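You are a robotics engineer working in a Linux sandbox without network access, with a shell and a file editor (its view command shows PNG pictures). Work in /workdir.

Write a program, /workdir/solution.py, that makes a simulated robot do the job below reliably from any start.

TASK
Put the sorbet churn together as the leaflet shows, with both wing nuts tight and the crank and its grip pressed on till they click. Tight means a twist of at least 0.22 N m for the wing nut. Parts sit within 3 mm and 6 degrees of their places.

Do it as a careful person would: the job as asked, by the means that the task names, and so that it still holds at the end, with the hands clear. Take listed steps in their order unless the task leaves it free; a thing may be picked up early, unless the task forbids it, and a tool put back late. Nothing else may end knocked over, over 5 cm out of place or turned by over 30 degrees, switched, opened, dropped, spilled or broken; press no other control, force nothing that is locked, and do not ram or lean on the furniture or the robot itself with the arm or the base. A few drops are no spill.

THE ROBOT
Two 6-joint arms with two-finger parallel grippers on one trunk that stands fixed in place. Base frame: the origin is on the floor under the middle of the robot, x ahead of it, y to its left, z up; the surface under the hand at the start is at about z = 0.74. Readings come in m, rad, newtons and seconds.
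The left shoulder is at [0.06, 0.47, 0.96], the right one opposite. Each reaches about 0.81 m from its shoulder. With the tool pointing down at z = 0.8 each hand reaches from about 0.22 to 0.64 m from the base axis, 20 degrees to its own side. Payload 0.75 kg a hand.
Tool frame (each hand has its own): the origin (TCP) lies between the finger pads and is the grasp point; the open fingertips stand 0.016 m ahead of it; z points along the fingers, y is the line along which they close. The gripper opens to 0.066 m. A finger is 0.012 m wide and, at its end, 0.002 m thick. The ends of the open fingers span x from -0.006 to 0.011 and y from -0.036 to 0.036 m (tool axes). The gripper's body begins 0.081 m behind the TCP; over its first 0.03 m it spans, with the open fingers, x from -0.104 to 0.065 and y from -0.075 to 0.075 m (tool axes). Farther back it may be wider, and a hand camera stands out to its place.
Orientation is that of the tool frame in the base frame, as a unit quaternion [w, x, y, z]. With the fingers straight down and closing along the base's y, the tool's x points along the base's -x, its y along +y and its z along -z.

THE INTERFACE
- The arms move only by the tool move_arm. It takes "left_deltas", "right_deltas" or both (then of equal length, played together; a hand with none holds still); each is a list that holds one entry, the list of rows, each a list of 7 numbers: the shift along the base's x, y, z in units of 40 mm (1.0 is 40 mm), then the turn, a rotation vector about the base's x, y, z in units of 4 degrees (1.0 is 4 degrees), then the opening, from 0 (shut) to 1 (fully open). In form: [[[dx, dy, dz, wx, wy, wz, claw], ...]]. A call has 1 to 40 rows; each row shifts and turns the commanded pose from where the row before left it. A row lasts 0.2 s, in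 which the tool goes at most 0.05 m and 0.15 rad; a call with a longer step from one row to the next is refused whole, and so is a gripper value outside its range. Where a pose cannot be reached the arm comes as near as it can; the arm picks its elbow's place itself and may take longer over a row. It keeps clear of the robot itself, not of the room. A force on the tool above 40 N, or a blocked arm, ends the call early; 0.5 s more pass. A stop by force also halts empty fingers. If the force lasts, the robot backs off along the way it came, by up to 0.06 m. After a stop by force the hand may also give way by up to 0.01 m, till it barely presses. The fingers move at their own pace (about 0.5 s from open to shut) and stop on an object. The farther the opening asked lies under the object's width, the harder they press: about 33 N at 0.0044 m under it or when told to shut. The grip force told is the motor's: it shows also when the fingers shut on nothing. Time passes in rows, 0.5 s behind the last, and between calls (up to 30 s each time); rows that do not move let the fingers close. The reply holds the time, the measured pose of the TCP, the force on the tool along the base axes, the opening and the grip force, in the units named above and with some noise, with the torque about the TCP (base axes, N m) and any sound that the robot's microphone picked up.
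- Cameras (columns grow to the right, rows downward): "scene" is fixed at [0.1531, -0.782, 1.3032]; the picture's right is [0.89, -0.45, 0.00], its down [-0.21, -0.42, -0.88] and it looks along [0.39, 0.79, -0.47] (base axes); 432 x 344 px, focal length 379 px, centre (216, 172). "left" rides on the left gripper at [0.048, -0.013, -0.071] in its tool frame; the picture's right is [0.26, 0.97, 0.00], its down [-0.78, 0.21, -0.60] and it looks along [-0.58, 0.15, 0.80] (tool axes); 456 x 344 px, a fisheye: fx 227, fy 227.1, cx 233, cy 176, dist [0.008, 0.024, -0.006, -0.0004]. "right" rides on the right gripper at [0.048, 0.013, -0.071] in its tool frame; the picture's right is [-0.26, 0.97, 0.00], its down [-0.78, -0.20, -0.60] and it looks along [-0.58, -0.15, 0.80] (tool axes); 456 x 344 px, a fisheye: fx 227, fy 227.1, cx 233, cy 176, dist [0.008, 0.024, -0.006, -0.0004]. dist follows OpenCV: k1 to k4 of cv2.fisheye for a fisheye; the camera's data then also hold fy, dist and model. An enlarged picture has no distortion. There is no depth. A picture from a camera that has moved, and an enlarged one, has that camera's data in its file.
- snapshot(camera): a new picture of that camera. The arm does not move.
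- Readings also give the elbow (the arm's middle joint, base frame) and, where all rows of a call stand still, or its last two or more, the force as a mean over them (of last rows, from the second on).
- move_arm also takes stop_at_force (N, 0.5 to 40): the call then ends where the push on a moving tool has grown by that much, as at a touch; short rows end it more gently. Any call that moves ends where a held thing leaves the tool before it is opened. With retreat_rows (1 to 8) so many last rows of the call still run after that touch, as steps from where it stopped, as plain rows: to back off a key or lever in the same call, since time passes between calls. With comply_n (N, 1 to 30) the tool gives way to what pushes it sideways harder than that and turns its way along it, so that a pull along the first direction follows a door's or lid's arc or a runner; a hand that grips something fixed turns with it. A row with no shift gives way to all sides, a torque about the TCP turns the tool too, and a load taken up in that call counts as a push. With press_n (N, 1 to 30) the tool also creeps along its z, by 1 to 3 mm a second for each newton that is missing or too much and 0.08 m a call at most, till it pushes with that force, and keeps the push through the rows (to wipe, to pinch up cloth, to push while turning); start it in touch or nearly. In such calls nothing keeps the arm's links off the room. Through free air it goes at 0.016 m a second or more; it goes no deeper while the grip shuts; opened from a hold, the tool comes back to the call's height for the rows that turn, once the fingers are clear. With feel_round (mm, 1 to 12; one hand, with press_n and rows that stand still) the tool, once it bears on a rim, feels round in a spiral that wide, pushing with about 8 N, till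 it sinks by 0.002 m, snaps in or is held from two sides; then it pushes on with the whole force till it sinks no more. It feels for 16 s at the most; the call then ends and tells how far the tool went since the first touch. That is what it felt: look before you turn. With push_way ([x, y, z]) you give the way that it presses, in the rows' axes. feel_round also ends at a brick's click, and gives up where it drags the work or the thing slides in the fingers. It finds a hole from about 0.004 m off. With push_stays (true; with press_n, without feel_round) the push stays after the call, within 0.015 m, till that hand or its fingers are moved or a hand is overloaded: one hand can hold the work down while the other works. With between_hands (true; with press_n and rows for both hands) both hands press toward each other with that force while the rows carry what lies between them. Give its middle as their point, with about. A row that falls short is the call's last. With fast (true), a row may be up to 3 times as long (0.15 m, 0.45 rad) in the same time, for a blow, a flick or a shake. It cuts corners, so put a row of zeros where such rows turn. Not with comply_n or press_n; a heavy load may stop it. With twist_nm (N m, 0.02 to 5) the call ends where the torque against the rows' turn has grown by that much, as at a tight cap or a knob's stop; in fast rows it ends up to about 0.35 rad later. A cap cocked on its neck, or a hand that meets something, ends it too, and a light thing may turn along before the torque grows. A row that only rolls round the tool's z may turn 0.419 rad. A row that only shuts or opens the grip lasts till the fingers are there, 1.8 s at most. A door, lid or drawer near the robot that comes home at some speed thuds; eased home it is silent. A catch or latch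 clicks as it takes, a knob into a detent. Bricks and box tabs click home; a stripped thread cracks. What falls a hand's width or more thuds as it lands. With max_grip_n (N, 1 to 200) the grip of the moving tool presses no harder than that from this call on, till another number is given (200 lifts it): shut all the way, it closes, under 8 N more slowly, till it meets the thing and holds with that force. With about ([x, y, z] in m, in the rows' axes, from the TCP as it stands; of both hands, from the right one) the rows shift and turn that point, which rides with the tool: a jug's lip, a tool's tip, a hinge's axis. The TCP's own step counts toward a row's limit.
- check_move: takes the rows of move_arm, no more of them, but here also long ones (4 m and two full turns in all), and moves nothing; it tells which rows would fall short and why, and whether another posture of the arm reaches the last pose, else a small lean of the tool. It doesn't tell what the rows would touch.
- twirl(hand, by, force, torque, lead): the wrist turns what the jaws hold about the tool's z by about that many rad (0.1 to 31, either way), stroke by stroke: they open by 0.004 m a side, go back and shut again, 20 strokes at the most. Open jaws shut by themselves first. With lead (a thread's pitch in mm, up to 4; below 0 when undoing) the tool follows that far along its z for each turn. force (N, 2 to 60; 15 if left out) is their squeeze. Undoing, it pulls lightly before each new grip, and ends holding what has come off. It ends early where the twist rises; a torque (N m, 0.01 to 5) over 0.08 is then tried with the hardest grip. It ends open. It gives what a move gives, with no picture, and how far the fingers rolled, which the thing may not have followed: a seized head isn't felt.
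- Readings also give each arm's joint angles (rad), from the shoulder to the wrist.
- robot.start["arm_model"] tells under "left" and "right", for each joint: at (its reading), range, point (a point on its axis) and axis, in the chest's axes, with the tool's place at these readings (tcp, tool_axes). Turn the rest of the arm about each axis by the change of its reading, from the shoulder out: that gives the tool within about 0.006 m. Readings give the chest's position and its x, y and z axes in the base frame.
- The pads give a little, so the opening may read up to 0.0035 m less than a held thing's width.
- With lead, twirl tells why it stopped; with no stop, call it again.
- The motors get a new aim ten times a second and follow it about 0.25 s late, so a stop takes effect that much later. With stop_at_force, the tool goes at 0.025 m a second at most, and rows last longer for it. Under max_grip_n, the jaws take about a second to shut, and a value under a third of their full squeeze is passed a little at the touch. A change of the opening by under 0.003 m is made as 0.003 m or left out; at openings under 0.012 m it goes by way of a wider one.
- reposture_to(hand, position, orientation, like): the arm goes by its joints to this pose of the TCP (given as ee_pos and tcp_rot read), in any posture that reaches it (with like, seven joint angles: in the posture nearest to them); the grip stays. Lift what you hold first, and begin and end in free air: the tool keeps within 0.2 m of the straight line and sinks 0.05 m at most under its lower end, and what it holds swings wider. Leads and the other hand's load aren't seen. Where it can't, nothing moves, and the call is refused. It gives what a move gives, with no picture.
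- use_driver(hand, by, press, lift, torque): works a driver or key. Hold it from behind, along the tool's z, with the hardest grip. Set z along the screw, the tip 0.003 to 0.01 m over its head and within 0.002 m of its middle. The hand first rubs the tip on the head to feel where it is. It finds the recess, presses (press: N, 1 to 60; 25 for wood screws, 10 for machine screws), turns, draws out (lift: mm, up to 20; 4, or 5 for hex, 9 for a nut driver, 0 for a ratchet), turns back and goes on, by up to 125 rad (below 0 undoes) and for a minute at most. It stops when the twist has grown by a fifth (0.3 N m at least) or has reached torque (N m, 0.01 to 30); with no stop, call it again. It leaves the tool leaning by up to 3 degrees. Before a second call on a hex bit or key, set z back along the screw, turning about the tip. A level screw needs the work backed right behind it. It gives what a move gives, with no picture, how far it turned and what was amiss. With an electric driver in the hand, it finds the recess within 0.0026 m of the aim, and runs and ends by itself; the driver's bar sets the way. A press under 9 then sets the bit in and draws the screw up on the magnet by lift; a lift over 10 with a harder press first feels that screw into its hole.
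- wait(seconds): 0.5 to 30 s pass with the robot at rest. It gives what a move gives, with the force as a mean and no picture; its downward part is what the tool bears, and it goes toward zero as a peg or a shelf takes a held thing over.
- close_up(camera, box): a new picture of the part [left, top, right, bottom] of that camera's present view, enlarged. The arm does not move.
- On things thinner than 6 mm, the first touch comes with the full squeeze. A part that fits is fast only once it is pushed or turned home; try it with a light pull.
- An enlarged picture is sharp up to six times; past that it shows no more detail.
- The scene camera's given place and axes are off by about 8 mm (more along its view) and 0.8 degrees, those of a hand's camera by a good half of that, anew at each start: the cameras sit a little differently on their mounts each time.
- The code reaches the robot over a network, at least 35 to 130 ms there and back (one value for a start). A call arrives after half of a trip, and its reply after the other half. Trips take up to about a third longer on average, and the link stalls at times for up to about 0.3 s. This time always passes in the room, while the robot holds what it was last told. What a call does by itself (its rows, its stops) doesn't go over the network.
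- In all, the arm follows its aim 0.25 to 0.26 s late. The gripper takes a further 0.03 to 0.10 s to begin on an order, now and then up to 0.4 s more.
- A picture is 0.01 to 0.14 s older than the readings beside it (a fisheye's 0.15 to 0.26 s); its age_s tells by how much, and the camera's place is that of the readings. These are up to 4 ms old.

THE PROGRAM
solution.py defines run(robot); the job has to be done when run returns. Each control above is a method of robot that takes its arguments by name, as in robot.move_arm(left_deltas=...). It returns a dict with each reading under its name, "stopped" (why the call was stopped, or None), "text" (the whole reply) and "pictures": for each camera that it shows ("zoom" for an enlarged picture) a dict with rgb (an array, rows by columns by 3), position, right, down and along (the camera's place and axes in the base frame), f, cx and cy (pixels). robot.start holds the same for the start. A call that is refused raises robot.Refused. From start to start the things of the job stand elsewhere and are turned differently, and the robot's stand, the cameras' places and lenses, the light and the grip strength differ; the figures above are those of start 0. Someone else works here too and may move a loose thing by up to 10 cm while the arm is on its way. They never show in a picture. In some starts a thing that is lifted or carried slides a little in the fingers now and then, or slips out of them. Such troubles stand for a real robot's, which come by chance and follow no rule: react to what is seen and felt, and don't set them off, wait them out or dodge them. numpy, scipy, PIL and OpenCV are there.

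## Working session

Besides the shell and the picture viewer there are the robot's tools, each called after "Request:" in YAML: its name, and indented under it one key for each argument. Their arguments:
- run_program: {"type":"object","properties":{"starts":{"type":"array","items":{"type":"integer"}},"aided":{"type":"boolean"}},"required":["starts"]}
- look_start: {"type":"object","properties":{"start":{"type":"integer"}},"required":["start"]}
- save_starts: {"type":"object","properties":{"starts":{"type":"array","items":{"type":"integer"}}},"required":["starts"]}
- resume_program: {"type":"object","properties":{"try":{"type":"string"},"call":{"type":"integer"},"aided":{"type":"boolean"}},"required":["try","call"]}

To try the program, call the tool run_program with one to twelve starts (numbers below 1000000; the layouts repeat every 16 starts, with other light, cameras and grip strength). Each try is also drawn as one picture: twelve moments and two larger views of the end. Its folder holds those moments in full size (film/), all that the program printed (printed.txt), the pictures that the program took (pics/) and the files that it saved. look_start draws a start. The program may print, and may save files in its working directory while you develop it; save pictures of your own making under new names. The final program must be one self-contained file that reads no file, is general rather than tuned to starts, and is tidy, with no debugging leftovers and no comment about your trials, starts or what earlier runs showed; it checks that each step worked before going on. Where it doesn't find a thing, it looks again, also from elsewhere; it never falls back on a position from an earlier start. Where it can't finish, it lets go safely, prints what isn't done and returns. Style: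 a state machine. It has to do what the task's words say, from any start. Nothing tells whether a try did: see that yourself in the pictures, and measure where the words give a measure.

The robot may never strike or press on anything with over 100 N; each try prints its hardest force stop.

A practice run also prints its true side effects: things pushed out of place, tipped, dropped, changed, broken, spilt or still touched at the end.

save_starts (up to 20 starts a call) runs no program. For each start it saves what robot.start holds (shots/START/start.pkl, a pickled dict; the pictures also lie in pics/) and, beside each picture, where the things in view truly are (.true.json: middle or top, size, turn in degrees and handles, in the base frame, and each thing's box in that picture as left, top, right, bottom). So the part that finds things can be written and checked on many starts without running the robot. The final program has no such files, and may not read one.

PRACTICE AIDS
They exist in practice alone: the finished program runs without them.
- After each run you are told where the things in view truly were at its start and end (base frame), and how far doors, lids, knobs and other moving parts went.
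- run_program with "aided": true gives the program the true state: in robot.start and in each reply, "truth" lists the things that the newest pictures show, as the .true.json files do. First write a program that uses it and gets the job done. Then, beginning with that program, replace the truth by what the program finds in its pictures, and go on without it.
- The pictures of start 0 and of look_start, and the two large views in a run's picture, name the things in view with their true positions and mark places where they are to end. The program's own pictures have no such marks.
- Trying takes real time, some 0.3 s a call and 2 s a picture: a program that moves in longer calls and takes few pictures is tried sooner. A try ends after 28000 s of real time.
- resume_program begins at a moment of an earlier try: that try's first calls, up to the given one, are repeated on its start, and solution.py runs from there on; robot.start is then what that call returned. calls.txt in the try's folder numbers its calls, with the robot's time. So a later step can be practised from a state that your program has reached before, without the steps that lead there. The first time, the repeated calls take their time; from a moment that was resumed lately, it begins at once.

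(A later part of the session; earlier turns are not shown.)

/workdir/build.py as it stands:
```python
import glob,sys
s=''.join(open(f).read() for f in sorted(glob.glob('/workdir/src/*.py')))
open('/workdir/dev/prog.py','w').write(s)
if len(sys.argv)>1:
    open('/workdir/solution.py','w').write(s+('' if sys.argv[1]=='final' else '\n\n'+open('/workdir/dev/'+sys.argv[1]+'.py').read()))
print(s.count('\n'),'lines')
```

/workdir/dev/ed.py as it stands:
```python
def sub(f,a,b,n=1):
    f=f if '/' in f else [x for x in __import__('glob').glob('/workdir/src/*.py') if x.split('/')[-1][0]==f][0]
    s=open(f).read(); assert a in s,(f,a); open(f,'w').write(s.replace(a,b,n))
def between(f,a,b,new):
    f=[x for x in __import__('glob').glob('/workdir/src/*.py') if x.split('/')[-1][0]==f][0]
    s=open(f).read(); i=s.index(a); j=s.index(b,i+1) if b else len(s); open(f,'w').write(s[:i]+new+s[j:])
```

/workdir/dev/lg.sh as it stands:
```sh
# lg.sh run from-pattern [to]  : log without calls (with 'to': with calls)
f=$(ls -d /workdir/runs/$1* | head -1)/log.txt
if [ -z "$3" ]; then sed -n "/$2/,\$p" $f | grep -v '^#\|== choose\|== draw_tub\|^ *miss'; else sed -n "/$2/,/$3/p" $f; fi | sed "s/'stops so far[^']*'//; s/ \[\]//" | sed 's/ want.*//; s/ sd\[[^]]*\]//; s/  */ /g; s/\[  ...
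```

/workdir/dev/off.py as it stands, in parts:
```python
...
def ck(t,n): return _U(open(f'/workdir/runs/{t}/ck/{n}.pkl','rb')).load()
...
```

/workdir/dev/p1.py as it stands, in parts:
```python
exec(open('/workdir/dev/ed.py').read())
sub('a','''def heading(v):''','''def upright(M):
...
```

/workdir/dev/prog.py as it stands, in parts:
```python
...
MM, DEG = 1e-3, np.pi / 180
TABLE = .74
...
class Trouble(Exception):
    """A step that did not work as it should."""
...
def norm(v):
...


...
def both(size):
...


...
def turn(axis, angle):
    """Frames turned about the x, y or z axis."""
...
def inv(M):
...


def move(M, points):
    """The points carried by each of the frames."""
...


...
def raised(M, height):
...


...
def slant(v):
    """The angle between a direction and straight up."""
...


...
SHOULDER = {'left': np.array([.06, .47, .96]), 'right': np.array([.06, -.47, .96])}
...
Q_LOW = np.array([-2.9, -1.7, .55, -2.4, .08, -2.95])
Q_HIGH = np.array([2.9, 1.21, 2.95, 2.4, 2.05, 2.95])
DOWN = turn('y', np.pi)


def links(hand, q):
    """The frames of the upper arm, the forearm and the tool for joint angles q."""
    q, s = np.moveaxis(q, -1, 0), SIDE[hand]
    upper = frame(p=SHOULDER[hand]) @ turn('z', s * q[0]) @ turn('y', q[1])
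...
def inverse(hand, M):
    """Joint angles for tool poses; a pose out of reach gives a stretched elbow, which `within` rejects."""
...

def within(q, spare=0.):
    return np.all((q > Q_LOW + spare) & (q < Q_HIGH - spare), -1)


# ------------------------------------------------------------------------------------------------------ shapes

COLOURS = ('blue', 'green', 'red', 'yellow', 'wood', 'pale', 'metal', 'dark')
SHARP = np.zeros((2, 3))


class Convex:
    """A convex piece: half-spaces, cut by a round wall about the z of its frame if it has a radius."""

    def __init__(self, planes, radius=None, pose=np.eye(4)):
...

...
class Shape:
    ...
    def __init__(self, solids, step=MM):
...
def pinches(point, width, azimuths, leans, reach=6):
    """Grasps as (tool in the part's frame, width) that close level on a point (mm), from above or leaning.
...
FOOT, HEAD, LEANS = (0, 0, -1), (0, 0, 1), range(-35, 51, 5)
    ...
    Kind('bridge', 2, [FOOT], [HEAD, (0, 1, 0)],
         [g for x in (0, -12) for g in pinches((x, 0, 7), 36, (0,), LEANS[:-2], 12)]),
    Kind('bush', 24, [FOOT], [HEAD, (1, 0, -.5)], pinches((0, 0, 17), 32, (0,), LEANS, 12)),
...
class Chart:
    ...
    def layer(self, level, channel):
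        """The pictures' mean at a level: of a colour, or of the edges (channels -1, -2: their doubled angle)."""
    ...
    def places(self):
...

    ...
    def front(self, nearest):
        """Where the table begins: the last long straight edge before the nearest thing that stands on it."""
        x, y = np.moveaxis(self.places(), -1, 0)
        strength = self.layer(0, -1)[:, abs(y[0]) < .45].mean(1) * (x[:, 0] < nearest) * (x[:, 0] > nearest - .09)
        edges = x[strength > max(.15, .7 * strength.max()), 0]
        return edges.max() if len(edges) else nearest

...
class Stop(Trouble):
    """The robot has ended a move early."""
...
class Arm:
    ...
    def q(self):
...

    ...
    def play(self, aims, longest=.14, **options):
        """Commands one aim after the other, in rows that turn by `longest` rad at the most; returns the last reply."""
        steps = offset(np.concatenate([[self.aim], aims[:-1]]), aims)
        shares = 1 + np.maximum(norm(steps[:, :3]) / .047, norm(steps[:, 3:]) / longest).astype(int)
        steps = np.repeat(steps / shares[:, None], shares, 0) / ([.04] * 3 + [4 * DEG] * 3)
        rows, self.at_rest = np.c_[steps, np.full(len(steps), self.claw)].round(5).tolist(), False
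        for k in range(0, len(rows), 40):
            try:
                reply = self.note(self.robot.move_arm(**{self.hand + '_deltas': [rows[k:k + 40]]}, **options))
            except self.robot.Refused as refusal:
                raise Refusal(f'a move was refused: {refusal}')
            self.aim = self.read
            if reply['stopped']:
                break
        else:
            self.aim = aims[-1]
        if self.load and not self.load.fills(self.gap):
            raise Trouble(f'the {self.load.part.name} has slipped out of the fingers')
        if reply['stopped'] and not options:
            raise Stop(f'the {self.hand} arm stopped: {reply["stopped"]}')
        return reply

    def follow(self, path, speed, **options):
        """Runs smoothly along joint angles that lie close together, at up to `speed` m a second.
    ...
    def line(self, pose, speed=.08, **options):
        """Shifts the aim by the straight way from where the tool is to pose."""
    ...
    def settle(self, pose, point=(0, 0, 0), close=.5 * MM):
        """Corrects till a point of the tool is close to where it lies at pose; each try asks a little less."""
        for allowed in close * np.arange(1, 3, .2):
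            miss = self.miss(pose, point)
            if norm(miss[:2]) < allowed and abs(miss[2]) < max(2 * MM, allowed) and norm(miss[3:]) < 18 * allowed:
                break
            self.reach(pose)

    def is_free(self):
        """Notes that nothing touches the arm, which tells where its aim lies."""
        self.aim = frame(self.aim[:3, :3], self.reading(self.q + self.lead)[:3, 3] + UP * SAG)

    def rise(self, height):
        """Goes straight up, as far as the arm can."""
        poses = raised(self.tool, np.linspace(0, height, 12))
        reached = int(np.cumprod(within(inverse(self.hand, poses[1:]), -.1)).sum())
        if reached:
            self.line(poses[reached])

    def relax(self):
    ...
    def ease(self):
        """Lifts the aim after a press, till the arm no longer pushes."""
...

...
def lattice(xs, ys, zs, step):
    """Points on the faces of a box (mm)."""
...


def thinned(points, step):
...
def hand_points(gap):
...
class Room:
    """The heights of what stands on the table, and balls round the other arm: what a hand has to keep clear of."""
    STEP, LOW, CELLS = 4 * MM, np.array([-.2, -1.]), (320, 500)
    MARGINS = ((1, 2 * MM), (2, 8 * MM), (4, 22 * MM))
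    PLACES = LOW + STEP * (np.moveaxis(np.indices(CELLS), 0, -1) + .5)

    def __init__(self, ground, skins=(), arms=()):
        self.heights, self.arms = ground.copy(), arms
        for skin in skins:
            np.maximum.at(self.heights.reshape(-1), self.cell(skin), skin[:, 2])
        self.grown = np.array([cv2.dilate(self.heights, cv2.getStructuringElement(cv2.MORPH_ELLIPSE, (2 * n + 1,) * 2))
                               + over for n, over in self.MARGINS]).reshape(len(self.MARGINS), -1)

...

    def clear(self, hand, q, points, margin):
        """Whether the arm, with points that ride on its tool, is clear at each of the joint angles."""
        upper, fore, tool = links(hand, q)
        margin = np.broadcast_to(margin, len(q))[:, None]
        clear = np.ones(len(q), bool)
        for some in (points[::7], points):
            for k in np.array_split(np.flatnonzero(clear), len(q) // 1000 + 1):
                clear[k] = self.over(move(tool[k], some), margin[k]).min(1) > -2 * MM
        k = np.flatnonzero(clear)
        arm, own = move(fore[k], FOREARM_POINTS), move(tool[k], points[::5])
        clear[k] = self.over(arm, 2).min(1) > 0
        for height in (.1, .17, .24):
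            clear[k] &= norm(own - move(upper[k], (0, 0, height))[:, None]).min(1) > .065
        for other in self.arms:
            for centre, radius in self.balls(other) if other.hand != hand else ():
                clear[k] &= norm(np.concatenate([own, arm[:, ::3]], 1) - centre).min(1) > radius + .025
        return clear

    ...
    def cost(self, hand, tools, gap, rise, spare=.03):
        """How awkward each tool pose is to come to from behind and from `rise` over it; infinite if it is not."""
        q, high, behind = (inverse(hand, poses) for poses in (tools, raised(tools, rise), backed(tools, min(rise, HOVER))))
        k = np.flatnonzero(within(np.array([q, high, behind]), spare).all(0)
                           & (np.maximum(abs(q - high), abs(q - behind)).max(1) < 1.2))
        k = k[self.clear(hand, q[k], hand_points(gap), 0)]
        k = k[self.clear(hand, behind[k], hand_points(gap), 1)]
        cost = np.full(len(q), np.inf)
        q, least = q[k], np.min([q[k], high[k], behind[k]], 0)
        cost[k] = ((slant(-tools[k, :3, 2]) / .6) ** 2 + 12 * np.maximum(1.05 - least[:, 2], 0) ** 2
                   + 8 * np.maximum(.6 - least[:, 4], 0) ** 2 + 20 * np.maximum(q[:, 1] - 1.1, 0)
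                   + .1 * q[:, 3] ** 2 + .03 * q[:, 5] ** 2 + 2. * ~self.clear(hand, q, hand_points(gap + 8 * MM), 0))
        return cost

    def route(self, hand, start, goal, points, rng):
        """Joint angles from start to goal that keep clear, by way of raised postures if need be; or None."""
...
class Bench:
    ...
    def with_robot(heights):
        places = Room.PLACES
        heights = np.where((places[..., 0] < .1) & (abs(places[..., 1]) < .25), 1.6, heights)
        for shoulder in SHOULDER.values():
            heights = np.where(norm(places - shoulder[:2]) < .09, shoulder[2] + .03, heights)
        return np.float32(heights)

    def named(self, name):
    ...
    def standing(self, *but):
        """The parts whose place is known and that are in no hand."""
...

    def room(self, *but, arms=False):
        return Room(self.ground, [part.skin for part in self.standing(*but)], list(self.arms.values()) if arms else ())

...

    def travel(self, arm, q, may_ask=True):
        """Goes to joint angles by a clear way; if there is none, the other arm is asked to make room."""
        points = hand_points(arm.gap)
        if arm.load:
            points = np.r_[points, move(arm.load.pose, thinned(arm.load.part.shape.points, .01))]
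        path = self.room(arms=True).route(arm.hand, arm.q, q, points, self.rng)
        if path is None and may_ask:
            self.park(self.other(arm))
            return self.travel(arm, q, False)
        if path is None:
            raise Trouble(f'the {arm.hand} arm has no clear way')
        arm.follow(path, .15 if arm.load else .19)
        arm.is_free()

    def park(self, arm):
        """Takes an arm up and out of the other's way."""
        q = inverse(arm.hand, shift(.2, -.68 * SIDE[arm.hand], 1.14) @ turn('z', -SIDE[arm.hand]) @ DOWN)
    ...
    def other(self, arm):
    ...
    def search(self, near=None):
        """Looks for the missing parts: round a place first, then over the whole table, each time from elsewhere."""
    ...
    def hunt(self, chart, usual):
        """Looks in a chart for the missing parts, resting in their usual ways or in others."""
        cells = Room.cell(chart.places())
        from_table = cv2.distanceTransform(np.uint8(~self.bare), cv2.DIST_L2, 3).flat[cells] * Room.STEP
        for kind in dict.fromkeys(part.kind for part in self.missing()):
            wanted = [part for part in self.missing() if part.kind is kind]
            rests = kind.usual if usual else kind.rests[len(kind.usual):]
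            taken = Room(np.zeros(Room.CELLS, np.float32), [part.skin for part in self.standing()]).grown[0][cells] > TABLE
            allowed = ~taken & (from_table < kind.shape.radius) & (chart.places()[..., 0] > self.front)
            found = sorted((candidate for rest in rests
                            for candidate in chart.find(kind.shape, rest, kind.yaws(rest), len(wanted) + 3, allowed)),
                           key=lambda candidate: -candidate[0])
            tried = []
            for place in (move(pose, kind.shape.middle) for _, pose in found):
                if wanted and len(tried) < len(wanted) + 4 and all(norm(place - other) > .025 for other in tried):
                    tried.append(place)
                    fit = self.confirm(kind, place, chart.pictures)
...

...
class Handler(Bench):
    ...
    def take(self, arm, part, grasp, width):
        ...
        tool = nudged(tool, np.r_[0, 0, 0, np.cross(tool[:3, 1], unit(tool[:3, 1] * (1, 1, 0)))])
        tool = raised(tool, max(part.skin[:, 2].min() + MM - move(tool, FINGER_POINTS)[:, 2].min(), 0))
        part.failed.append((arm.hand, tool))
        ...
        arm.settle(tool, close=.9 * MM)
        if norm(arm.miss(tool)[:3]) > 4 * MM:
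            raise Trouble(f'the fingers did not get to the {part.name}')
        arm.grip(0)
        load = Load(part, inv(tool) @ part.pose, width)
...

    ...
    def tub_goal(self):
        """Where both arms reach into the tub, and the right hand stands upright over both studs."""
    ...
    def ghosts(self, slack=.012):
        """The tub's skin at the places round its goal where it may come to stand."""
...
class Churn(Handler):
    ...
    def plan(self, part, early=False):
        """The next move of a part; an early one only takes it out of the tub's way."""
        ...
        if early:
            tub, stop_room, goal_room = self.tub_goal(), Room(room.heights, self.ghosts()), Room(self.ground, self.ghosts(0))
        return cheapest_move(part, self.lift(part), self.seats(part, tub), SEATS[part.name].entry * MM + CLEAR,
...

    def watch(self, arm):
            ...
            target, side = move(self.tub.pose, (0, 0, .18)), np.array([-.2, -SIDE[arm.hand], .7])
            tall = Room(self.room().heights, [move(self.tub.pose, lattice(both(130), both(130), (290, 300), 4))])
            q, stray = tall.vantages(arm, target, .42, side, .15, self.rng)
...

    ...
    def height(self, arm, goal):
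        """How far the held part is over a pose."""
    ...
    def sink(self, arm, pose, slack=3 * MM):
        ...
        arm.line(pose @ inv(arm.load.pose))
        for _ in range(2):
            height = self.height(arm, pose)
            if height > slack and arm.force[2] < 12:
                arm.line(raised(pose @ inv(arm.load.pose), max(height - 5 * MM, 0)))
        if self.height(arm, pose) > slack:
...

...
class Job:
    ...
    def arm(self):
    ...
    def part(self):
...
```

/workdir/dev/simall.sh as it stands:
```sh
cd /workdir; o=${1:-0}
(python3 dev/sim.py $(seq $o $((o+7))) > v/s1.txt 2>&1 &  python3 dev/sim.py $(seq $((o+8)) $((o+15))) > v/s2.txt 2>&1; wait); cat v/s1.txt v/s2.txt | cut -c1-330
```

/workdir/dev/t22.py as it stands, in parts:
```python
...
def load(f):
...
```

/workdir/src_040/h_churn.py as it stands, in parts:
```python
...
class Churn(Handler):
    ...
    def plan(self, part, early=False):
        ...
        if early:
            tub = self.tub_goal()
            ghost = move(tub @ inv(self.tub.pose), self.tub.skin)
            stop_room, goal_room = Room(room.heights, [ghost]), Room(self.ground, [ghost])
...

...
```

```bash
cd /workdir; cat > /tmp/e.py <<'E'
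exec(open('/workdir/dev/ed.py').read())
# plate model
sub('a','''def within(q, spare=0.):
    return np.all((q > Q_LOW + spare) & (q < Q_HIGH - spare), -1)
''','''def within(q, spare=0.):
    return np.all((q > Q_LOW + spare) & (q < Q_HIGH - spare), -1)


def from_body(hand, q):
    """How far a hand stays from the plate that carries the arms, from its arm's foot and from its upper arm."""
    upper, _, tool = links(hand, q)
    balls, own = move(tool, HAND_BALLS[:, :3]), move(inv(upper) @ tool, HAND_BALLS[:, :3])
    foot, z = norm(balls[..., :2] - SHOULDER[hand][:2]), balls[..., 2]
    beyond = [(balls[..., 0] - PLATE[0], z - PLATE[1]), (foot - .097, z - .872), (foot - .072, z - .93),
              (norm(own[..., :2]) - .03, abs(own[..., 2] - .15) - .15)]
    return (np.linalg.norm(np.maximum(beyond, 0), axis=1).min(0) - HAND_BALLS[:, 3]).min(-1)
''')
sub('a','''DOWN = turn('y', np.pi)
''','''DOWN = turn('y', np.pi)
PLATE = .165, .815  # the front and the top of the plate that carries the arms
# The robot keeps about these balls round a hand (x, y, z, radius) off its own body.
HAND_BALLS = np.array([(x, k * y, z, radius) for k in both(1) for x, y, z, radius in (
    (2, 34, 4, 25), (0, 35, -43, 43), (0, 44, -82, 46), (60, 15, -69, 12), (-94, 14, -117, 30), (0, 0, -164, 49))]) * MM
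''')
sub('e','''    def __init__(self, ground, skins=(), arms=()):
        self.heights, self.arms = ground.copy(), arms
''','''    def __init__(self, arms, ground, skins=(), shared=False):
        self.arms, self.heights, self.shared = arms, ground.copy(), shared
''')
sub('e','''"""The heights of what stands on the table, and balls round the other arm: what a hand has to keep clear of."""''',
 '''"""What a hand has to keep clear of: what stands on the table, the robot and, if it is shared, the other arm."""''')
sub('e','''    def clear(self, hand, q, points, margin):''','''    def spare(self, hand, q):
        """How much room the robot's own check, which goes by the readings, leaves the hand."""
        return from_body(hand, q - self.arms[hand].calibration.errors[:6])

    def clear(self, hand, q, points, margin):''')
sub('e','''        clear[k] = self.over(arm, 2).min(1) > 0
''','''        clear[k] = (self.over(arm, 2).min(1) > 0) & (self.spare(hand, q[k]) > (7 + 4 * margin[k, 0]) * MM)
''')
sub('e','''        for other in self.arms:
            for centre, radius in self.balls(other) if other.hand != hand else ():''','''        for other in self.arms.values():
            for centre, radius in self.balls(other) if self.shared and other.hand != hand else ():''')
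sub('e','''        cost[k] = ((slant(-tools[k, :3, 2]) / .6) ** 2 + 12 * np.maximum(1.05 - least[:, 2], 0) ** 2
                   + 8 * np.maximum(.6 - least[:, 4], 0) ** 2 + 20 * np.maximum(q[:, 1] - 1.1, 0)
                   + .1''','''        stretch = np.maximum(1.05 - least[:, 2], 0)
        cost[k] = ((slant(-tools[k, :3, 2]) / .6) ** 2 + 12 * stretch ** 2 + 50 * np.maximum(stretch - .2, 0) ** 2
                   + 8 * np.maximum(.6 - least[:, 4], 0) ** 2 + 20 * np.maximum(q[:, 1] - 1.1, 0)
                   + 120 * np.maximum(.022 - self.spare(hand, q), 0)
                   + .1''')
sub('f','''    def room(self, *but, arms=False):
        return Room(self.ground, [part.skin for part in self.standing(*but)], list(self.arms.values()) if arms else ())''',
'''    def room(self, *but, shared=False):
        return Room(self.arms, self.ground, [part.skin for part in self.standing(*but)], shared)''')
sub('f','arms=True','shared=True',9)
sub('f','''        heights = np.where((places[..., 0] < .1)''','''        heights = np.where(places[..., 0] < PLATE[0] - .01, np.maximum(heights, PLATE[1] - .01), heights)
        heights = np.where((places[..., 0] < .1)''')
sub('f','''            taken = Room(np.zeros(Room.CELLS, np.float32), [part.skin for part in self.standing()]).grown[0][cells] > TABLE
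            allowed = ~taken & (from_table < kind.shape.radius) & (chart.places()[..., 0] > self.front)''',
'''            taken = Room(self.arms, 0 * self.ground, [part.skin for part in self.standing()]).grown[0][cells] > TABLE
            allowed = ~taken & (from_table < kind.shape.radius) & (chart.places()[..., 0] > self.front - .01)''')
sub('g','Room(self.ground, ','Room(self.arms, self.ground, ',9)
sub('h','''            tub, stop_room, goal_room = self.tub_goal(), Room(room.heights, self.ghosts()), Room(self.ground, self.ghosts(0))''',
'''            tub = self.tub_goal()
            stop_room, goal_room = Room(self.arms, room.heights, self.ghosts()), Room(self.arms, self.ground, self.ghosts(0))''')
sub('h','''            tall = Room(self.room().heights, [move(self.tub.pose, lattice(both(130), both(130), (290, 300), 4))])''',
'''            tall = Room(self.arms, self.room().heights, [move(self.tub.pose, lattice(both(130), both(130), (290, 300), 4))])''')
# travel fallback
sub('f','''    def travel(self, arm, q, may_ask=True):
        """Goes to joint angles by a clear way; if there is none, the other arm is asked to make room."""
        points = hand_points(arm.gap)
        if arm.load:
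            points = np.r_[points, move(arm.load.pose, thinned(arm.load.part.shape.points, .01))]
        path = self.room(shared=True).route(arm.hand, arm.q, q, points, self.rng)
        if path is None and may_ask:
            self.park(self.other(arm))
            return self.travel(arm, q, False)
        if path is None:
            raise Trouble(f'the {arm.hand} arm has no clear way')
        arm.follow(path, .15 if arm.load else .19)
        arm.is_free()
''','''    def travel(self, arm, q, may_ask=True):
        """Goes to joint angles by a clear way. If there is none, the other arm makes room, and then this one rises."""
        points = hand_points(arm.gap)
        if arm.load:
            points = np.r_[points, move(arm.load.pose, thinned(arm.load.part.shape.points, .01))]
        for attempt in range(1 - may_ask, 4):
            path = self.room(shared=True).route(arm.hand, arm.q, q, points, self.rng)
            if path is not None:
                arm.follow(path, .15 if arm.load else .19)
                return arm.is_free()
            if attempt == 0:
                self.park(self.other(arm))
            elif attempt < 3:
                arm.rise(.04)
        raise Trouble(f'the {arm.hand} arm has no clear way')
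''')
# play
sub('d','''            self.aim = self.read
            if reply['stopped']:
                break
        else:
            self.aim = aims[-1]
''','''            self.aim = self.read
            if 'would meet' in reply['text']:
                self.lead = np.zeros(6)
                raise Stop(f'the {self.hand} arm would meet the robot')
            if reply['stopped']:
                break
        else:
            self.aim = self.read if 'out of reach' in reply['text'] else aims[-1]
''')
sub('d','''        if reply['stopped'] and not options:
            raise''','''        if reply['stopped'] and not options:
            self.lead = np.zeros(6)
            raise''')
sub('d','''        """Corrects till a point of the tool is close to where it lies at pose; each try asks a little less."""
        for allowed in close * np.arange(1, 3, .2):
            miss = self.miss(pose, point)
''','''        """Corrects till a point of the tool is close to where it lies at pose; each try asks a little less.

        A tool that bears on something just over that pose stays at that height.
        """
        for allowed in close * np.arange(1, 3, .2):
            over = -self.miss(pose, point)[2]
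            if self.force[2] > 10 and 0 < over < 4 * MM:
                pose = raised(pose, over + .5 * MM)
            miss = self.miss(pose, point)
''')
sub('d','''        if reached:
            self.line(poses[reached])
''','''        for _ in range(2):
            if reached and self.miss(poses[reached])[2] > height / 4 * reached / 11:
                self.line(poses[reached])
''')
sub('g','''part.skin[:, 2].min() + MM - move''','''part.skin[:, 2].min() + 2 * MM - move''')
sub('g','''        if norm(arm.miss(tool)[:3]) > 4 * MM:
            raise Trouble(f'the fingers did not get to the {part.name}')
''','''        if norm(arm.miss(tool)[:3] * (1, 1, .7)) > 4 * MM:
            raise Trouble(f'the fingers did not get to the {part.name}')
        if arm.force[2] > 10:
            arm.ease()
''')
sub('c','''        """Where the table begins: the last long straight edge before the nearest thing that stands on it."""
        x, y = np.moveaxis(self.places(), -1, 0)
        strength = self.layer(0, -1)[:, abs(y[0]) < .45].mean(1) * (x[:, 0] < nearest) * (x[:, 0] > nearest - .09)
''','''        """Where the table begins: the last long straight edge between the robot and the nearest thing on it."""
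        x, y = np.moveaxis(self.places(), -1, 0)
        between = (x[:, 0] > max(PLATE[0] + .01, nearest - .09)) & (x[:, 0] < nearest + .008)
        strength = self.layer(0, -1)[:, abs(y[0]) < .45].mean(1) * between
''')
E
python3 /tmp/e.py && python3 build.py e2 && grep -n "Room(" src/*.py && sh dev/simall.sh
```

```text
2345 lines
src/f_bench.py:68:        return Room(self.arms, self.ground, [part.skin for part in self.standing(*but)], shared)
src/f_bench.py:236:            taken = Room(self.arms, 0 * self.ground, [part.skin for part in self.standing()]).grown[0][cells] > TABLE
src/g_hands.py:177:        room = Room(self.arms, self.ground, self.ghosts())
src/g_hands.py:196:        room = Room(self.arms, self.ground, [tub.skin])
src/h_churn.py:91:            stop_room, goal_room = Room(self.arms, room.heights, self.ghosts()), Room(self.arms, self.ground, self.ghosts(0))
src/h_churn.py:100:            tall = Room(self.arms, self.room().heights, [move(self.tub.pose, lattice(both(130), both(130), (290, 300), 4))])
0 35s caR0_0 liR15_15 paR0_0 paR20_20 drawl40e0.86 caR0>0 paR0>0 paR0>0 paL30>30 paR40>40 daL1>90 liR5>5 brL40>40 buR10>10 nuR0>0 nuR20_20 nuR0>0 crR0_0 crR40_50 crR5>5 grR27>60
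1 35s caR0_0 liR25_25 paR0_0 paR20_20 paL0_0 drawl40e0.89 caR0>0 paR0>0 paR0>0 paR40>40 paL10_10 paR30>30 daL1>90 liR25>25 brL40>40 buR10>10 nuR0>0 nuR20_20 nuR0>0 crR5>5 grR3_3 grR47>40
2 46s caR0_0 paR0_0 paR0_0 paR10_10 drawl40e1.13 caR0>0 paR0>0 paR0>0 paR20>20 paL30>30 daL1>90 liR10>10 brL30>30 buR0>0 nuR0>0 nuR0_0 nuR0>0 crR30_60 crR0>0 grR3_3 grR47>40
3 33s caR0_0 paR0_0 drawr40e1.22 caR0>0 paR0>0 paR0>0 paR20>20 paL30>30 daL1>90 liR5>5 brL30>30 buR20>20 nuR0>0 nuR0>0 crR0_0 crR45_45 crR0>0 grR35_10 grR47>40
4 31s caR0_0 liR0_0 nuR0_0 paR20_20 drawl40e1.06 caR0>0 paR0>0 paR0>0 paR20>20 paL0_0 paR20>20 daL1>90 liR0>0 brL30>30 buR0>0 nuR0>0 nuR0>0 crR0>0 grR6_6 grR47>40
5 32s caR10_10 paR10_10 paL0_0 drawl40e0.84 caR10>10 paR0>0 paR0>0 paR20>20 paL10_10 paR30>30 daL1>90 liR35>35 brL40>40 buR10>10 nuR0>0 nuR50_50 nuR0>0 crR5>5 grR42>45
6 19s caR0_0 liR5_5 paR0_0 paR0_0 drawr40e1.26 caR0>0 paR0>0 paR0>0 paR20>20 paR30>30 daL1>90 liR5>5 brL30>30 buR0>0 nuR0>0 nuR0>0 crR0>0 grR47>40
7 27s paR0_0 paR10_10 drawr40e1.20 caR0>0 paR0>0 paR0>0 paR20>20 paR20>20 daL1>90 liR0>0 brL30>30 buR0>0 nuR0>0 nuR0>0 crR45_45 crR0>0 grR42>45
8 20s caR0_0 paR0_0 paL0_0 drawr40e1.18 caR0>0 paR0>0 paR0>0 paR20>20 paL30>30 daL1>90 liR5>5 brL30>30 buR0>0 nuR0>0 nuR0>0 crR0>0 grR47>40
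9 31s caR0_0 liR5_5 paR10_10 paL0_0 drawl36e0.78 caR0>0 paR0>0 paR0>0 paR20>20 paL20>20 daL1>90 liR5>5 brL25>25 buR0>0 nuR0>0 nuR0>0 crR0_0 crR45_45 crR0>0 grR42>45
10 20s caR0_0 paR0_0 paR10_10 drawr16e0.86 drawr40e1.21 caR0>0 paR0>0 paR0>0 paR20>20 paR20>20 daL1>90 liR15>15 brL30>30 buR0>0 nuR0>0 nuR20_20 nuR0>0 crR0>0 grR37>50
11 24s paR0_0 paR0_0 drawr40e1.17 caR0>0 paR0>0 paR0>0 paR20>20 paR20>20 daL1>90 liR10>10 brL30>30 buR10>10 nuR0>0 nuR0>0 crR0>0 grR27>60
12 37s caR0_0 liR5_5 paR0_0 nuR5_5 drawr40e1.11 caR0>0 paR0>0 paR0>0 paR20>20 paL0_0 paR20>20 daL1>90 liR5>5 brL30>30 buR0>0 nuR0>0 nuR0>0 crR0_0 crR45_45 crR0>0 grR42>45
13 42s caR0_0 paR0_0 paR20_20 paL0_0 liR40_40 drawl35e0.76 drawr40e1.63 caR0>0 paR0>0 paR0>0 paR20>20 paL0_0 paR20>20 daL1>90 liR0>0 brL35>35 buR15>15 nuR0>0 nuR0>0 crR15>15 grR52>35
14 52s caR0_0 paR0_0 paR0_0 drawr40e1.22 caR0>0 paR0>0 paR0>0 paR20>20 paL0_0 paR20>20 daL1>90 liR0>0 brL30>30 buR5>5 nuR0>0 nuR0>0 crR0_0 crR45_45 crR0>0 grR20_20 grR47>40
15 32s caR0_0 drawr40e1.25 caR0>0 paR0>0 paR0>0 paR20>20 paR40>40 daL1>90 liR0>0 brL30>30 buR0>0 nuR0>0 nuR0>0 crR0_0 crR45_45 crR0>0 grR30_15 grR42>45
```

```bash
cd /workdir; cat > /tmp/e.py <<'E'
exec(open('/workdir/dev/ed.py').read())
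sub('d','''        for _ in range(2):
            if reached and self.miss(poses[reached])[2] > height / 4 * reached / 11:
                self.line(poses[reached])
''','''        for allowed in (0, 12 * MM):
            if reached and self.miss(poses[reached])[2] > allowed:
                self.line(poses[reached])
''')
E
python3 /tmp/e.py; python3 build.py e2; cat > /tmp/a.py <<'E'
exec(open('/workdir/dev/off.py').read())
import re,glob
np.set_printoptions(precision=2, suppress=True, linewidth=200)
for d in sorted(glob.glob('runs/042_*')):
    m=re.search(r'== pick bridge (\w+) (.*) #(\d+)',open(d+'/log.txt').read())
    if not m: continue
    j=ck(d[5:],int(m[3]));c=j.churn;p=c.named('bridge')[0];mv=c.plan(p)
    q=lambda mv:inverse(mv.hand,np.array([mv.part.pose@mv.grasp,mv.pose@mv.grasp,raised(mv.pose@mv.grasp,.064)]))
    print(d[9:],m[2][:20],'old',q(j.move)[:,2],q(j.move)[:,4],'new',round(mv.cost,1),mv.is_goal,round(slant(-(mv.pose@mv.grasp)[:3,2])/DEG),q(mv)[:,2],q(mv)[:,4])
E
python3 /tmp/a.py; for r in 17 25 26; do W=170 sh dev/lg.sh 042_start$r "== pick bridge" "== pick bush" | grep -v "^ fit" | sed -n '/== insert/,/== let_go/p' | cut -c1-150 | head -32; done
```

```text
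2345 lines
start17 cost4.0 lean35/35 [5 old [2.07 0.97 0.78] [0.32 0.83 1.03] new 4.2 True 35 [2.07 0.97 0.78] [0.32 0.83 1.03]
start19 cost2.1 lean30/30 [5 old [1.66 1.05 0.88] [0.48 0.92 1.11] new 2.1 True 30 [1.66 1.05 0.88] [0.48 0.92 1.11]
start20 cost2.5 lean30/30 [5 old [1.87 1.06 0.89] [0.36 0.95 1.14] new 2.5 True 30 [1.87 1.06 0.89] [0.36 0.95 1.14]
start21 cost3.7 lean35/35 [5 old [1.83 0.97 0.78] [0.34 0.83 1.03] new 3.9 True 35 [1.83 0.97 0.78] [0.34 0.83 1.03]
start25 cost2.4 lean35/35 [2 old [2.04 1.13 0.97] [1.06 0.84 1.02] new 2.4 True 35 [2.04 1.13 0.97] [1.06 0.84 1.02]
start26 cost2.2 lean30/30 [4 old [1.67 1.03 0.85] [0.59 0.94 1.13] new 2.2 True 30 [1.67 1.03 0.85] [0.59 0.94 1.13]
start27 cost2.2 lean30/30 [4 old [1.84 1.05 0.88] [0.48 0.93 1.12] new 2.2 True 30 [1.84 1.05 0.88] [0.48 0.93 1.12]
start28 cost2.3 lean30/30 [3 old [1.44 1.01 0.83] [1.37 0.93 1.13] new 2.4 True 30 [1.44 1.01 0.83] [1.37 0.93 1.13]
start29 cost2.2 lean20/20 [5 old [1.94 0.98 0.77] [0.33 1.12 1.33] new 2.4 True 25 [2.01 1.12 0.95] [0.22 0.96 1.16]
start30 cost2.3 lean30/30 [3 old [1.65 1.02 0.84] [1.25 0.94 1.13] new 2.3 True 30 [1.65 1.02 0.84] [1.25 0.94 1.13]
start31 cost2.2 lean30/30 [4 old [1.71 1.02 0.84] [0.58 0.95 1.15] new 2.2 True 30 [1.71 1.02 0.84] [0.58 0.95 1.15]
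== insert #663
#664 t896 r n17 d[-34.4 -275.1 112.4] p[407.1 -365.3 1097.8] F[12.9 -1.8 0.4] T-0.25 q0.06 gap66.0
#665 t901 l n19 d[-62 -394.6 188.1] p[425.8 -85.8 985.9] F[-14.3 21.8 -7.6] T0.0 q0.30 gap35.8
#666 t902 wait r {'seconds': 0.5} n1 d[0 0 0] p[406.1 -365.3 1098.2] F[8.4 -1.3 -0.4] T-0.18 q0.06 gap66.0
#668 t904 wait r {'seconds': 0.5} n1 d[0 0 0] p[405.9 -365.3 1098.3] F[8.3 -1.5 -0.1] T-0.14 q0.06 gap66.0
#670 t905 l n1 d[0.8 3.7 34.5] p[425.3 -86.7 994.1] F[4.8 -7.4 -8.9] T-0.09 q0.33 gap35.8 miss[-1.2 0.9 -0.2 0 0 -0.1]
#671 t906 l n1 d[-1.2 0.9 0.4] p[424.3 -86.8 999.3] F[16.3 -27.6 -0.1] T-0.01 q0.34 gap35.8 miss[-0.2 1 -5.4 0.4 0.4 -0.3]
#672 t907 l n1 d[2 2.2 -5.7] p[423.3 -85.3 995.5] F[2.8 -5.5 -6.8] T-0.02 q0.33 gap35.8 miss[0.8 -0.5 -1.5 0.4 0.1 0.2]
#674 t908 wait r {'seconds': 0.5} n1 d[0 0 0] p[405.4 -365.1 1098.3] F[6.4 -0.8 -1.3] T-0.13 q0.06 gap66.0
#676 t910 l n1 d[-4.8 -5.9 -30.6] p[419.1 -88.7 989.7] F[0.6 -0.5 3.2] T0.03 q0.34 gap35.8 miss[1.8 0.3 -0.3 -0.1 0.1 0.2]
#677 t911 l n1 d[3.6 0.8 -3.9] p[420.8 -87.4 980.4] F[-12.9 23.4 -7.1] T-0.05 q0.34 gap35.8 miss[0.1 -1 8.9 -0.8 -0.1 0]
#678 t912 l n1 d[0.1 -1.3 25.2] p[421.6 -91.2 1000.8] F[-11.1 17.7 -8.7] T0.0 q0.33 gap35.8 miss[-0.7 2.9 -11.2 1 0 -0.1]
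#679 t912 l n1 d[-2.6 3.3 7.7] p[421.7 -89.2 990.4] F[19.1 -32.0 1.1] T-0.01 q0.33 gap35.8 miss[-0.8 0.8 -1 -0.1 -0.1 -0.1]
#680 t913 l n1 d[-0.9 1 1.5] p[420.5 -88 993.3] F[17.7 -30.4 1.6] T-0.01 q0.33 gap35.8 miss[0.4 -0.3 -3.8 0.4 0.3 0.2]
#681 t914 l n1 d[1.5 -1.8 -31.7] p[421.3 -86.2 984.8] F[-9.5 17.0 -5.2] T-0.1 q0.34 gap35.8 miss[-0.4 -2.1 4.5 -0.4 0.1 -0.3]
#682 t915 l n1 d[-0.7 -2.5 4.7] p[420.6 -87.5 987.5] F[-10.5 17.7 -6.5] T0.01 q0.34 gap35.8 miss[0.3 -0.8 1.9 -0.1 -0.2 -0]
#684 t917 wait r {'seconds': 0.5} n1 d[0 0 0] p[404.9 -365.3 1098.8] F[5.0 -0.7 0.4] T-0.08 q0.06 gap66.0
#686 t918 l n1 d[2.7 0.8 1.6] p[420.8 -88.1 988.2] F[-10.9 17.3 -6.4] T0.02 q0.33 gap35.8 miss[0.6 0.1 0.7 0.1 -0.1 0]
#687 t919 l n1 d[0.8 0.3 0.7] p[422 -88.1 989.4] F[-13.2 23.1 -7.0] T-0.04 q0.33 gap35.8 miss[-0.6 0.2 -0.5 0.2 0 -0.1]
#688 t920 l n1 d[-2.5 0.1 -4.2] p[422.2 -86.9 971.2] F[14.0 -21.4 0.1] T0.02 q0.34 gap35.8 miss[-0.7 -1 4.6 -0.7 -0.1 0.1]
#689 t921 l n1 d[-0.7 -0.7 19.9] p[423.7 -89.4 985.3] F[17.1 -28.7 0.7] T0.0 q0.34 gap35.8 miss[-2.1 1.8 -17.2 1.4 0.9 0.2]
#690 t922 l n1 d[-1.8 0.4 -23.5] p[420.5 -86.6 982.4] F[-12.8 21.3 -7.6] T-0.01 q0.34 gap35.8 miss[1 -1.2 -1.7 0.4 -0.1 -0.1]
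#691 t923 l n1 d[1.2 -1.1 -6.2] p[421.4 -87.1 974.9] F[-12.7 22.6 -7.7] T-0.05 q0.34 gap35.8 miss[0.1 -0.8 2.4 -0.6 -0.3 -0.2]
#692 t931 l {'press_n': 10 'push_way': [0 0 -1] 'feel_round': 4} n5 d[0 0 0] p[422.8 -87.4 934.5] F[9.1 -15.0 6.6] T0.04 q0.38 gap35.8 ['the left tool
#693 t932 l n2 d[0 0 3.8] p[422.6 -87.3 934.6] F[-0.4 2.0 -2.4] T-0.11 q0.38 gap35.8
#694 t933 l n1 d[1.2 0.9 22.1] p[422.7 -86.8 935.6] F[13.0 -21.6 -5.8] T0.02 q0.37 gap35.8 miss[-0.8 -0.7 0.2 -0.2 -0.3 -0.1]
== let_go #694
== insert #738
#739 t939 r n13 d[-28 -271.3 132.6] p[356.1 -358.7 1105.6] F[11.1 -0.6 1.6] T-0.24 q-0.37 gap65.9
#740 t945 l n25 d[65.3 -381 176.5] p[368.6 -93.9 981.6] F[-7.8 22.9 -5.8] T0.16 q-2.55 gap35.5
#741 t946 wait r {'seconds': 0.5} n1 d[0 0 0] p[355.1 -358.8 1105.8] F[8.4 -0.1 0.3] T-0.13 q-0.37 gap65.9
#743 t948 wait r {'seconds': 0.5} n1 d[0 0 0] p[355 -358.8 1105.9] F[6.2 -0.6 -0.8] T-0.19 q-0.37 gap65.9
#745 t949 l n1 d[0.6 0 28.9] p[366.9 -98.3 989.7] F[3.7 -8.7 -7.6] T0.08 q-2.56 gap35.5 miss[-0.6 0.2 1.6 -0.3 -0.1 0.3]
#747 t951 wait r {'seconds': 0.5} n1 d[0 0 0] p[354.8 -358.8 1106.1] F[5.9 -0.2 -0.5] T-0.17 q-0.37 gap65.9
#749 t952 l n1 d[-3.1 -0.4 -3] p[364.4 -100.1 991.2] F[6.9 -19.6 -2.6] T0.03 q-2.55 gap35.5 miss[1.7 2.9 -4.8 0.5 -0.2 0.2]
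#750 t953 l n1 d[4.4 4 -4.7] p[365.5 -97.3 987.7] F[11.5 -28.0 0.1] T0.12 q-2.54 gap35.5 miss[0.5 -0.2 -1.1 0 0.4 0.1]
#751 t954 l n1 d[0.4 -1.2 -33.4] p[363.9 -97 974.2] F[1.8 -5.7 2.7] T0.13 q-2.52 gap35.5 miss[1.7 -0.9 -0.8 0.2 -0.1 -0.1]
#752 t955 l n1 d[1.6 -0.9 -8.8] p[365.5 -97.9 967.5] F[1.3 -3.0 2.7] T0.18 q-2.51 gap35.5 miss[-0.2 -0.3 -2.1 0.4 0.1 -0.2]
#753 t956 l n1 d[-0.5 -0.3 -5.2] p[365.6 -97.7 961.5] F[-0.5 2.2 0.3] T0.04 q-2.52 gap35.5 miss[-0.3 -0.5 0.9 -0.3 0.1 0.1]
#754 t956 l n1 d[-0.5 -0.6 -8] p[365.1 -98.7 952.7] F[1.8 -4.6 2.4] T0.11 q-2.50 gap35.5 miss[-0.1 0.2 0.6 -0.1 -0.1 0]
#755 t957 l n1 d[-1.4 -0.4 -9.4] p[364.2 -98.4 942.5] F[2.3 -7.2 1.3] T0.13 q-2.49 gap35.5 miss[0.4 -0.5 0.7 0.1 0 0.2]
#756 t958 l n1 d[-0.4 -0.8 -6.3] p[364.6 -99 938.9] F[0.4 -2.3 2.4] T0.18 q-2.48 gap35.5 miss[-0.3 -0.1 -2.6 0.3 0.2 -0.1]
#757 t959 l n1 d[0.2 0.3 -5.8] p[364.2 -98.1 933.7] F[-4.3 12.1 -1.8] T0.09 q-2.48 gap35.5 miss[0.2 -1 -0.4 -0.2 0 -0.1]
== let_go #757
== insert #673
#674 t872 r n13 d[152.2 306.2 -48.4] p[357.1 -373.5 1098.6] F[-1.0 -2.3 3.7] T0.31 q-0.09 gap66.0
#675 t876 l n16 d[-79.8 -212.4 164.5] p[375.2 -91.9 982.9] F[-9.7 19.9 -6.5] T0.07 q-2.71 gap35.6
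#676 t878 wait r {'seconds': 0.5} n1 d[0 0 0] p[356.8 -373 1098.2] F[-0.7 -1.5 3.0] T0.23 q-0.09 gap66.0
#678 t879 wait r {'seconds': 0.5} n1 d[0 0 0] p[356.8 -373 1098] F[-0.5 -1.4 2.9] T0.2 q-0.09 gap66.0
#680 t881 l n1 d[-3.3 4.5 30.4] p[374.5 -92.1 997.5] F[11.1 -24.2 -0.4] T0.05 q-2.70 gap35.6 miss[-1.7 1.8 -9.5 0.7 0.5 0.4]
#681 t881 l n1 d[-1.6 1.5 -14.6] p[372.9 -90 984.4] F[11.6 -23.4 0.0] T0.06 q-2.68 gap35.6 miss[-0.2 -0.3 3.6 0.3 -0.2 -0.3]
#682 t882 l n1 d[0.2 -1.5 -0.3] p[372.5 -89.9 988.5] F[-5.4 11.6 -8.7] T-0.06 q-2.69 gap35.6 miss[0.2 -0.4 -0.5 0.1 0 -0]
#684 t884 wait r {'seconds': 0.5} n1 d[0 0 0] p[357 -372.7 1097.8] F[-1.1 -0.4 2.4] T0.16 q-0.09 gap66.0
#686 t885 l n1 d[0.4 -0.5 -21.2] p[372.5 -90.4 983.6] F[1.2 -0.1 1.8] T0.03 q-2.68 gap35.6 miss[0.5 -0.9 -0.6 0 0.1 -0.1]
#687 t886 l n1 d[1.4 -1.4 1.7] p[372.9 -89.9 977.7] F[-10.2 21.3 -7.4] T-0.08 q-2.69 gap35.6 miss[0.2 -1.5 5.2 -0.9 -0.2 -0.2]
#688 t887 l n1 d[0.1 -1.4 23.3] p[372.5 -93.6 981.7] F[-0.3 1.5 -10.6] T-0.05 q-2.69 gap35.6 miss[0.6 2.3 1.3 0.1 0 0.3]
#689 t888 l n1 d[0.1 4 3.8] p[373.6 -92.6 984.5] F[6.5 -13.4 -7.1] T-0.09 q-2.69 gap35.6 miss[-0.5 1.3 -1.5 0.1 0.1 0]
#690 t888 l n1 d[-1 2 -4.4] p[372.6 -90.1 984.9] F[11.3 -25.7 -0.9] T0.09 q-2.69 gap35.6 miss[0.5 -1.2 -1.9 0.1 0 0]
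#691 t889 l n1 d[0.5 -2.9 -20.8] p[372.7 -89.8 984.2] F[-4.8 10.3 -2.7] T-0.03 q-2.68 gap35.6 miss[0.3 -1.5 -1.2 0 0.1 -0]
#692 t890 l n1 d[0.2 -1.7 -3.1] p[372.5 -90.7 981.2] F[-5.5 12.8 -4.3] T-0.05 q-2.68 gap35.6 miss[0.5 -0.6 1.8 0 0.1 -0]
#693 t891 l n1 d[0.5 1 -13.7] p[371.4 -92 970.1] F[2.2 -3.0 2.3] T0.07 q-2.68 gap35.6 miss[1.6 0.7 -0.1 0 -0.1 0.4]
#694 t892 l n1 d[1.5 0.9 -8.1] p[372.3 -90.9 961.8] F[2.2 -3.4 3.8] T0.07 q-2.67 gap35.6 miss[0.7 -0.4 0.1 -0.2 -0.3 -0]
#695 t893 l n1 d[0 -0.6 -2.9] p[374.9 -90.8 958] F[2.1 -3.2 2.2] T0.06 q-2.66 gap35.6 miss[-2 -0.5 0.9 -0.1 0.4 -0.2]
#696 t894 l n1 d[-2.4 -0.4 -8.1] p[374.4 -92.5 955.1] F[2.0 -6.3 5.2] T0.06 q-2.65 gap35.6 miss[-1.4 1.3 -5.1 0.4 0.2 0]
#697 t894 l n1 d[-1.3 1.5 -4.9] p[374.5 -92.8 954.9] F[4.2 -9.9 9.2] T0.09 q-2.65 gap35.6 miss[-1.6 1.6 -4.8 0.4 0.5 0.1]
#698 t895 l n1 d[-1.8 1.6 -5] p[374.5 -92.6 954.9] F[7.2 -17.0 11.2] T0.1 q-2.65 gap35.6 miss[-1.6 1.4 -4.9 0.9 0.4 0]
#699 t903 l {'press_n': 10 'push_way': [0 0 -1] 'feel_round': 4} n5 d[0 0 0] p[371.2 -88.4 929] F[4.4 -6.1 0.3] T-0.01 q-2.62 gap35.6 ['the left tool 
#700 t904 l n1 d[1.5 -2.3 -25.1] p[372.8 -90.7 928.5] F[-10.6 23.0 12.1] T-0.09 q-2.63 gap35.6 miss[0.1 -0.5 1.4 -0.2 0.1 0.2]
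== let_go #700
```

```bash
cd /workdir; cat > /tmp/e.py <<'E'
exec(open('/workdir/dev/ed.py').read())
sub('b','''[g for x in (0, -12) for g in pinches((x, 0, 7), 36, (0,), LEANS[:-2], 12)]''','''[g for x in (0, -12, -26, 26) for g in pinches((x, 0, 7), 36, (0,), LEANS[:-1], 12)]''')
sub('e','''12 * stretch ** 2 + 50 * np.maximum(stretch - .2, 0) ** 2''','''20 * stretch ** 2 + 40 * np.maximum(stretch - .2, 0) ** 2''')
sub('e','''np.maximum(1.05 - least[:, 2], 0)''','''np.maximum(1.08 - least[:, 2], 0)''')
E
python3 /tmp/e.py; python3 build.py e2; sed -i "s/q(mv)\[:,4\])/q(mv)[:,4],q(mv)[0,3].round(1),mv.grasp[:3,3]\/MM)/" /tmp/a.py; python3 /tmp/a.py;  sh dev/simall.sh 16
```

```text
2345 lines
start17 cost4.0 lean35/35 [5 old [2.07 0.97 0.78] [0.32 0.83 1.03] new 3.6 True 35 [2.11 1.08 0.92] [0.33 0.79 0.97] -1.7 [-32.88   0.    16.83]
start19 cost2.1 lean30/30 [5 old [1.66 1.05 0.88] [0.48 0.92 1.11] new 2.0 True 30 [1.71 1.15 0.99] [0.47 0.88 1.07] -0.8 [-32.     0.    17.39]
start20 cost2.5 lean30/30 [5 old [1.87 1.06 0.89] [0.36 0.95 1.14] new 2.4 True 30 [1.92 1.15 0.99] [0.35 0.92 1.1 ] -1.0 [-32.     0.    17.39]
start21 cost3.7 lean35/35 [5 old [1.83 0.97 0.78] [0.34 0.83 1.03] new 3.4 True 35 [1.89 1.08 0.92] [0.35 0.78 0.97] -1.3 [32.88 -0.   16.83]
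start25 cost2.4 lean35/35 [2 old [2.04 1.13 0.97] [1.06 0.84 1.02] new 2.3 True 30 [2.05 1.1  0.93] [1.   0.94 1.12] -0.4 [-32.     0.    17.39]
start26 cost2.2 lean30/30 [4 old [1.67 1.03 0.85] [0.59 0.94 1.13] new 2.0 True 30 [1.71 1.12 0.96] [0.58 0.9  1.08] -0.8 [-32.     0.    17.39]
start27 cost2.2 lean30/30 [4 old [1.84 1.05 0.88] [0.48 0.93 1.12] new 2.0 True 30 [1.88 1.15 0.99] [0.48 0.9  1.08] -1.0 [32.   -0.   17.39]
start28 cost2.3 lean30/30 [3 old [1.44 1.01 0.83] [1.37 0.93 1.13] new 2.1 True 30 [1.36 1.11 0.95] [1.41 0.89 1.08] 0.2 [32.    0.   17.39]
start29 cost2.2 lean20/20 [5 old [1.94 0.98 0.77] [0.33 1.12 1.33] new 2.1 True 20 [2.   1.08 0.9 ] [0.3  1.07 1.28] -0.3 [30.1  -0.   18.28]
start30 cost2.3 lean30/30 [3 old [1.65 1.02 0.84] [1.25 0.94 1.13] new 2.1 True 30 [1.59 1.12 0.96] [1.28 0.9  1.08] 0.3 [32.    0.   17.39]
start31 cost2.2 lean30/30 [4 old [1.71 1.02 0.84] [0.58 0.95 1.15] new 2.0 True 30 [1.74 1.12 0.95] [0.58 0.92 1.1 ] -0.9 [32.   -0.   17.39]
16 36s caR0_0 liR15_15 paR0_0 paR20_20 drawl40e0.86 caR0>0 paR10>10 paR10>10 paL40>40 paR40>40 daL1>90 liR10>10 brL40>40 buR10>10 nuR0>0 nuR20_20 nuR0>0 crR10_10 crR45_45 crR10>10 grR17>70
17 35s caR0_0 liR35_35 paR0_0 paR20_20 paL0_0 drawl40e0.89 caR0>0 paR10>10 paR10>10 paR40>40 paL10_10 paR30>30 daL1>90 liR35>35 brL40>40 buR10>10 nuR0>0 nuR25_25 nuR0>0 crR10>10 grR3_3 grR47>40
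18 31s caR0_0 paR0_0 paR10_10 paR10_10 drawl40e1.13 caR0>0 paR0>0 paR0>0 paR20>20 paL30>30 daL1>90 liR10>10 brL30>30 buR5>5 nuR0>0 !!choose Trouble('no hand can move the nut')
19 23s caR0_0 paR0_0 drawr40e1.22 caR0>0 paR0>0 paR0>0 paR20>20 paL30>30 daL1>90 liR5>5 brL30>30 buR20>20 nuR0>0 nuR0>0 crR5_5 crR45_45 crR5>5 grR30_15 grR47>40
20 26s caR0_0 liR5_5 nuR0_0 paR20_20 drawl40e1.06 caR0>0 paR0>0 paR0>0 paR20>20 paL0_0 paR20>20 daL1>90 liR5>5 brL30>30 buR5>5 nuR0>0 nuR0>0 crR0>0 grR27>60
21 26s caR20_20 paR10_10 paL0_0 drawl40e0.84 caR20>20 paR10>10 paR10>10 paR30>30 paR40>40 daL1>90 liR35>35 brL40>40 buR10>10 nuR0>0 nuR50_50 nuR0>0 crR10>10 grR47>40
22 19s caR0_0 liR0_0 paR0_0 paR0_0 drawr40e1.26 caR0>0 paR0>0 paR0>0 paR20>20 paR30>30 daL1>90 liR5>5 brL30>30 buR5>5 nuR0>0 nuR0>0 crR0>0 grR32>55
23 21s paR0_0 paR10_10 drawr40e1.20 caR0>0 paR0>0 paR0>0 paR20>20 paR20>20 daL1>90 liR5>5 brL30>30 buR5>5 nuR0>0 nuR0>0 crR35_55 crR0>0 grR47>40
24 26s caR0_0 paR0_0 paL0_0 drawr40e1.18 caR0>0 paR0>0 paR0>0 paR20>20 paL30>30 daL1>90 liR5>5 brL30>30 buR5>5 nuR0>0 nuR0>0 crR0>0 grR37>50
25 35s caR0_0 liR5_5 paR10_10 paL0_0 drawl36e0.78 caR0>0 paR0>0 paR0>0 paR20>20 paL30>30 daL1>90 liR5>5 brL25>25 buR5>5 nuR0>0 nuR0>0 crR5_5 crR45_45 crR0>0 grR37>50
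26 17s caR0_0 paR0_0 paR10_10 drawr16e0.86 drawr40e1.21 caR0>0 paR0>0 paR0>0 paR20>20 paR20>20 daL1>90 liR20>20 brL30>30 buR5>5 nuR0>0 nuR25_25 nuR0>0 crR0>0 grR37>50
27 18s paR0_0 paR10_10 drawr40e1.17 caR0>0 paR0>0 paR0>0 paR20>20 paR20>20 daL1>90 liR10>10 brL30>30 buR10>10 nuR0>0 nuR0>0 crR0>0 grR47>40
28 43s caR0_0 liR0_0 paR0_0 nuR5_5 drawr40e1.11 caR0>0 paR0>0 paR0>0 paR20>20 paL0_0 paR20>20 daL1>90 liR5>5 brL30>30 buR5>5 nuR0>0 nuR0>0 crR0_0 crR45_45 crR0>0 grR27>60
29 45s caR0_0 paR0_0 paR20_20 paL0_0 liR40_40 drawl35e0.74 drawr40e1.62 caR0>0 paR0>0 paR0>0 paR30>30 paL0_0 paR30>30 daL1>90 liR5>5 brL30>30 buR15>15 nuR0>0 nuR0>0 crR5>5 grR27>60
30 45s caR0_0 paR0_0 paR0_0 drawr40e1.22 caR0>0 paR0>0 paR0>0 paR20>20 paL0_0 paR20>20 daL1>90 liR5>5 brL30>30 buR5>5 nuR0>0 nuR0>0 crR0_0 crR45_45 crR0>0 grR42>45
31 21s caR0_0 drawr40e1.25 caR0>0 paR0>0 paR0>0 paR20>20 paL0_0 paR20>20 daL1>90 liR5>5 brL30>30 buR5>5 nuR0>0 nuR0>0 crR45_45 crR0>0 grR15_15 grR37>50
```

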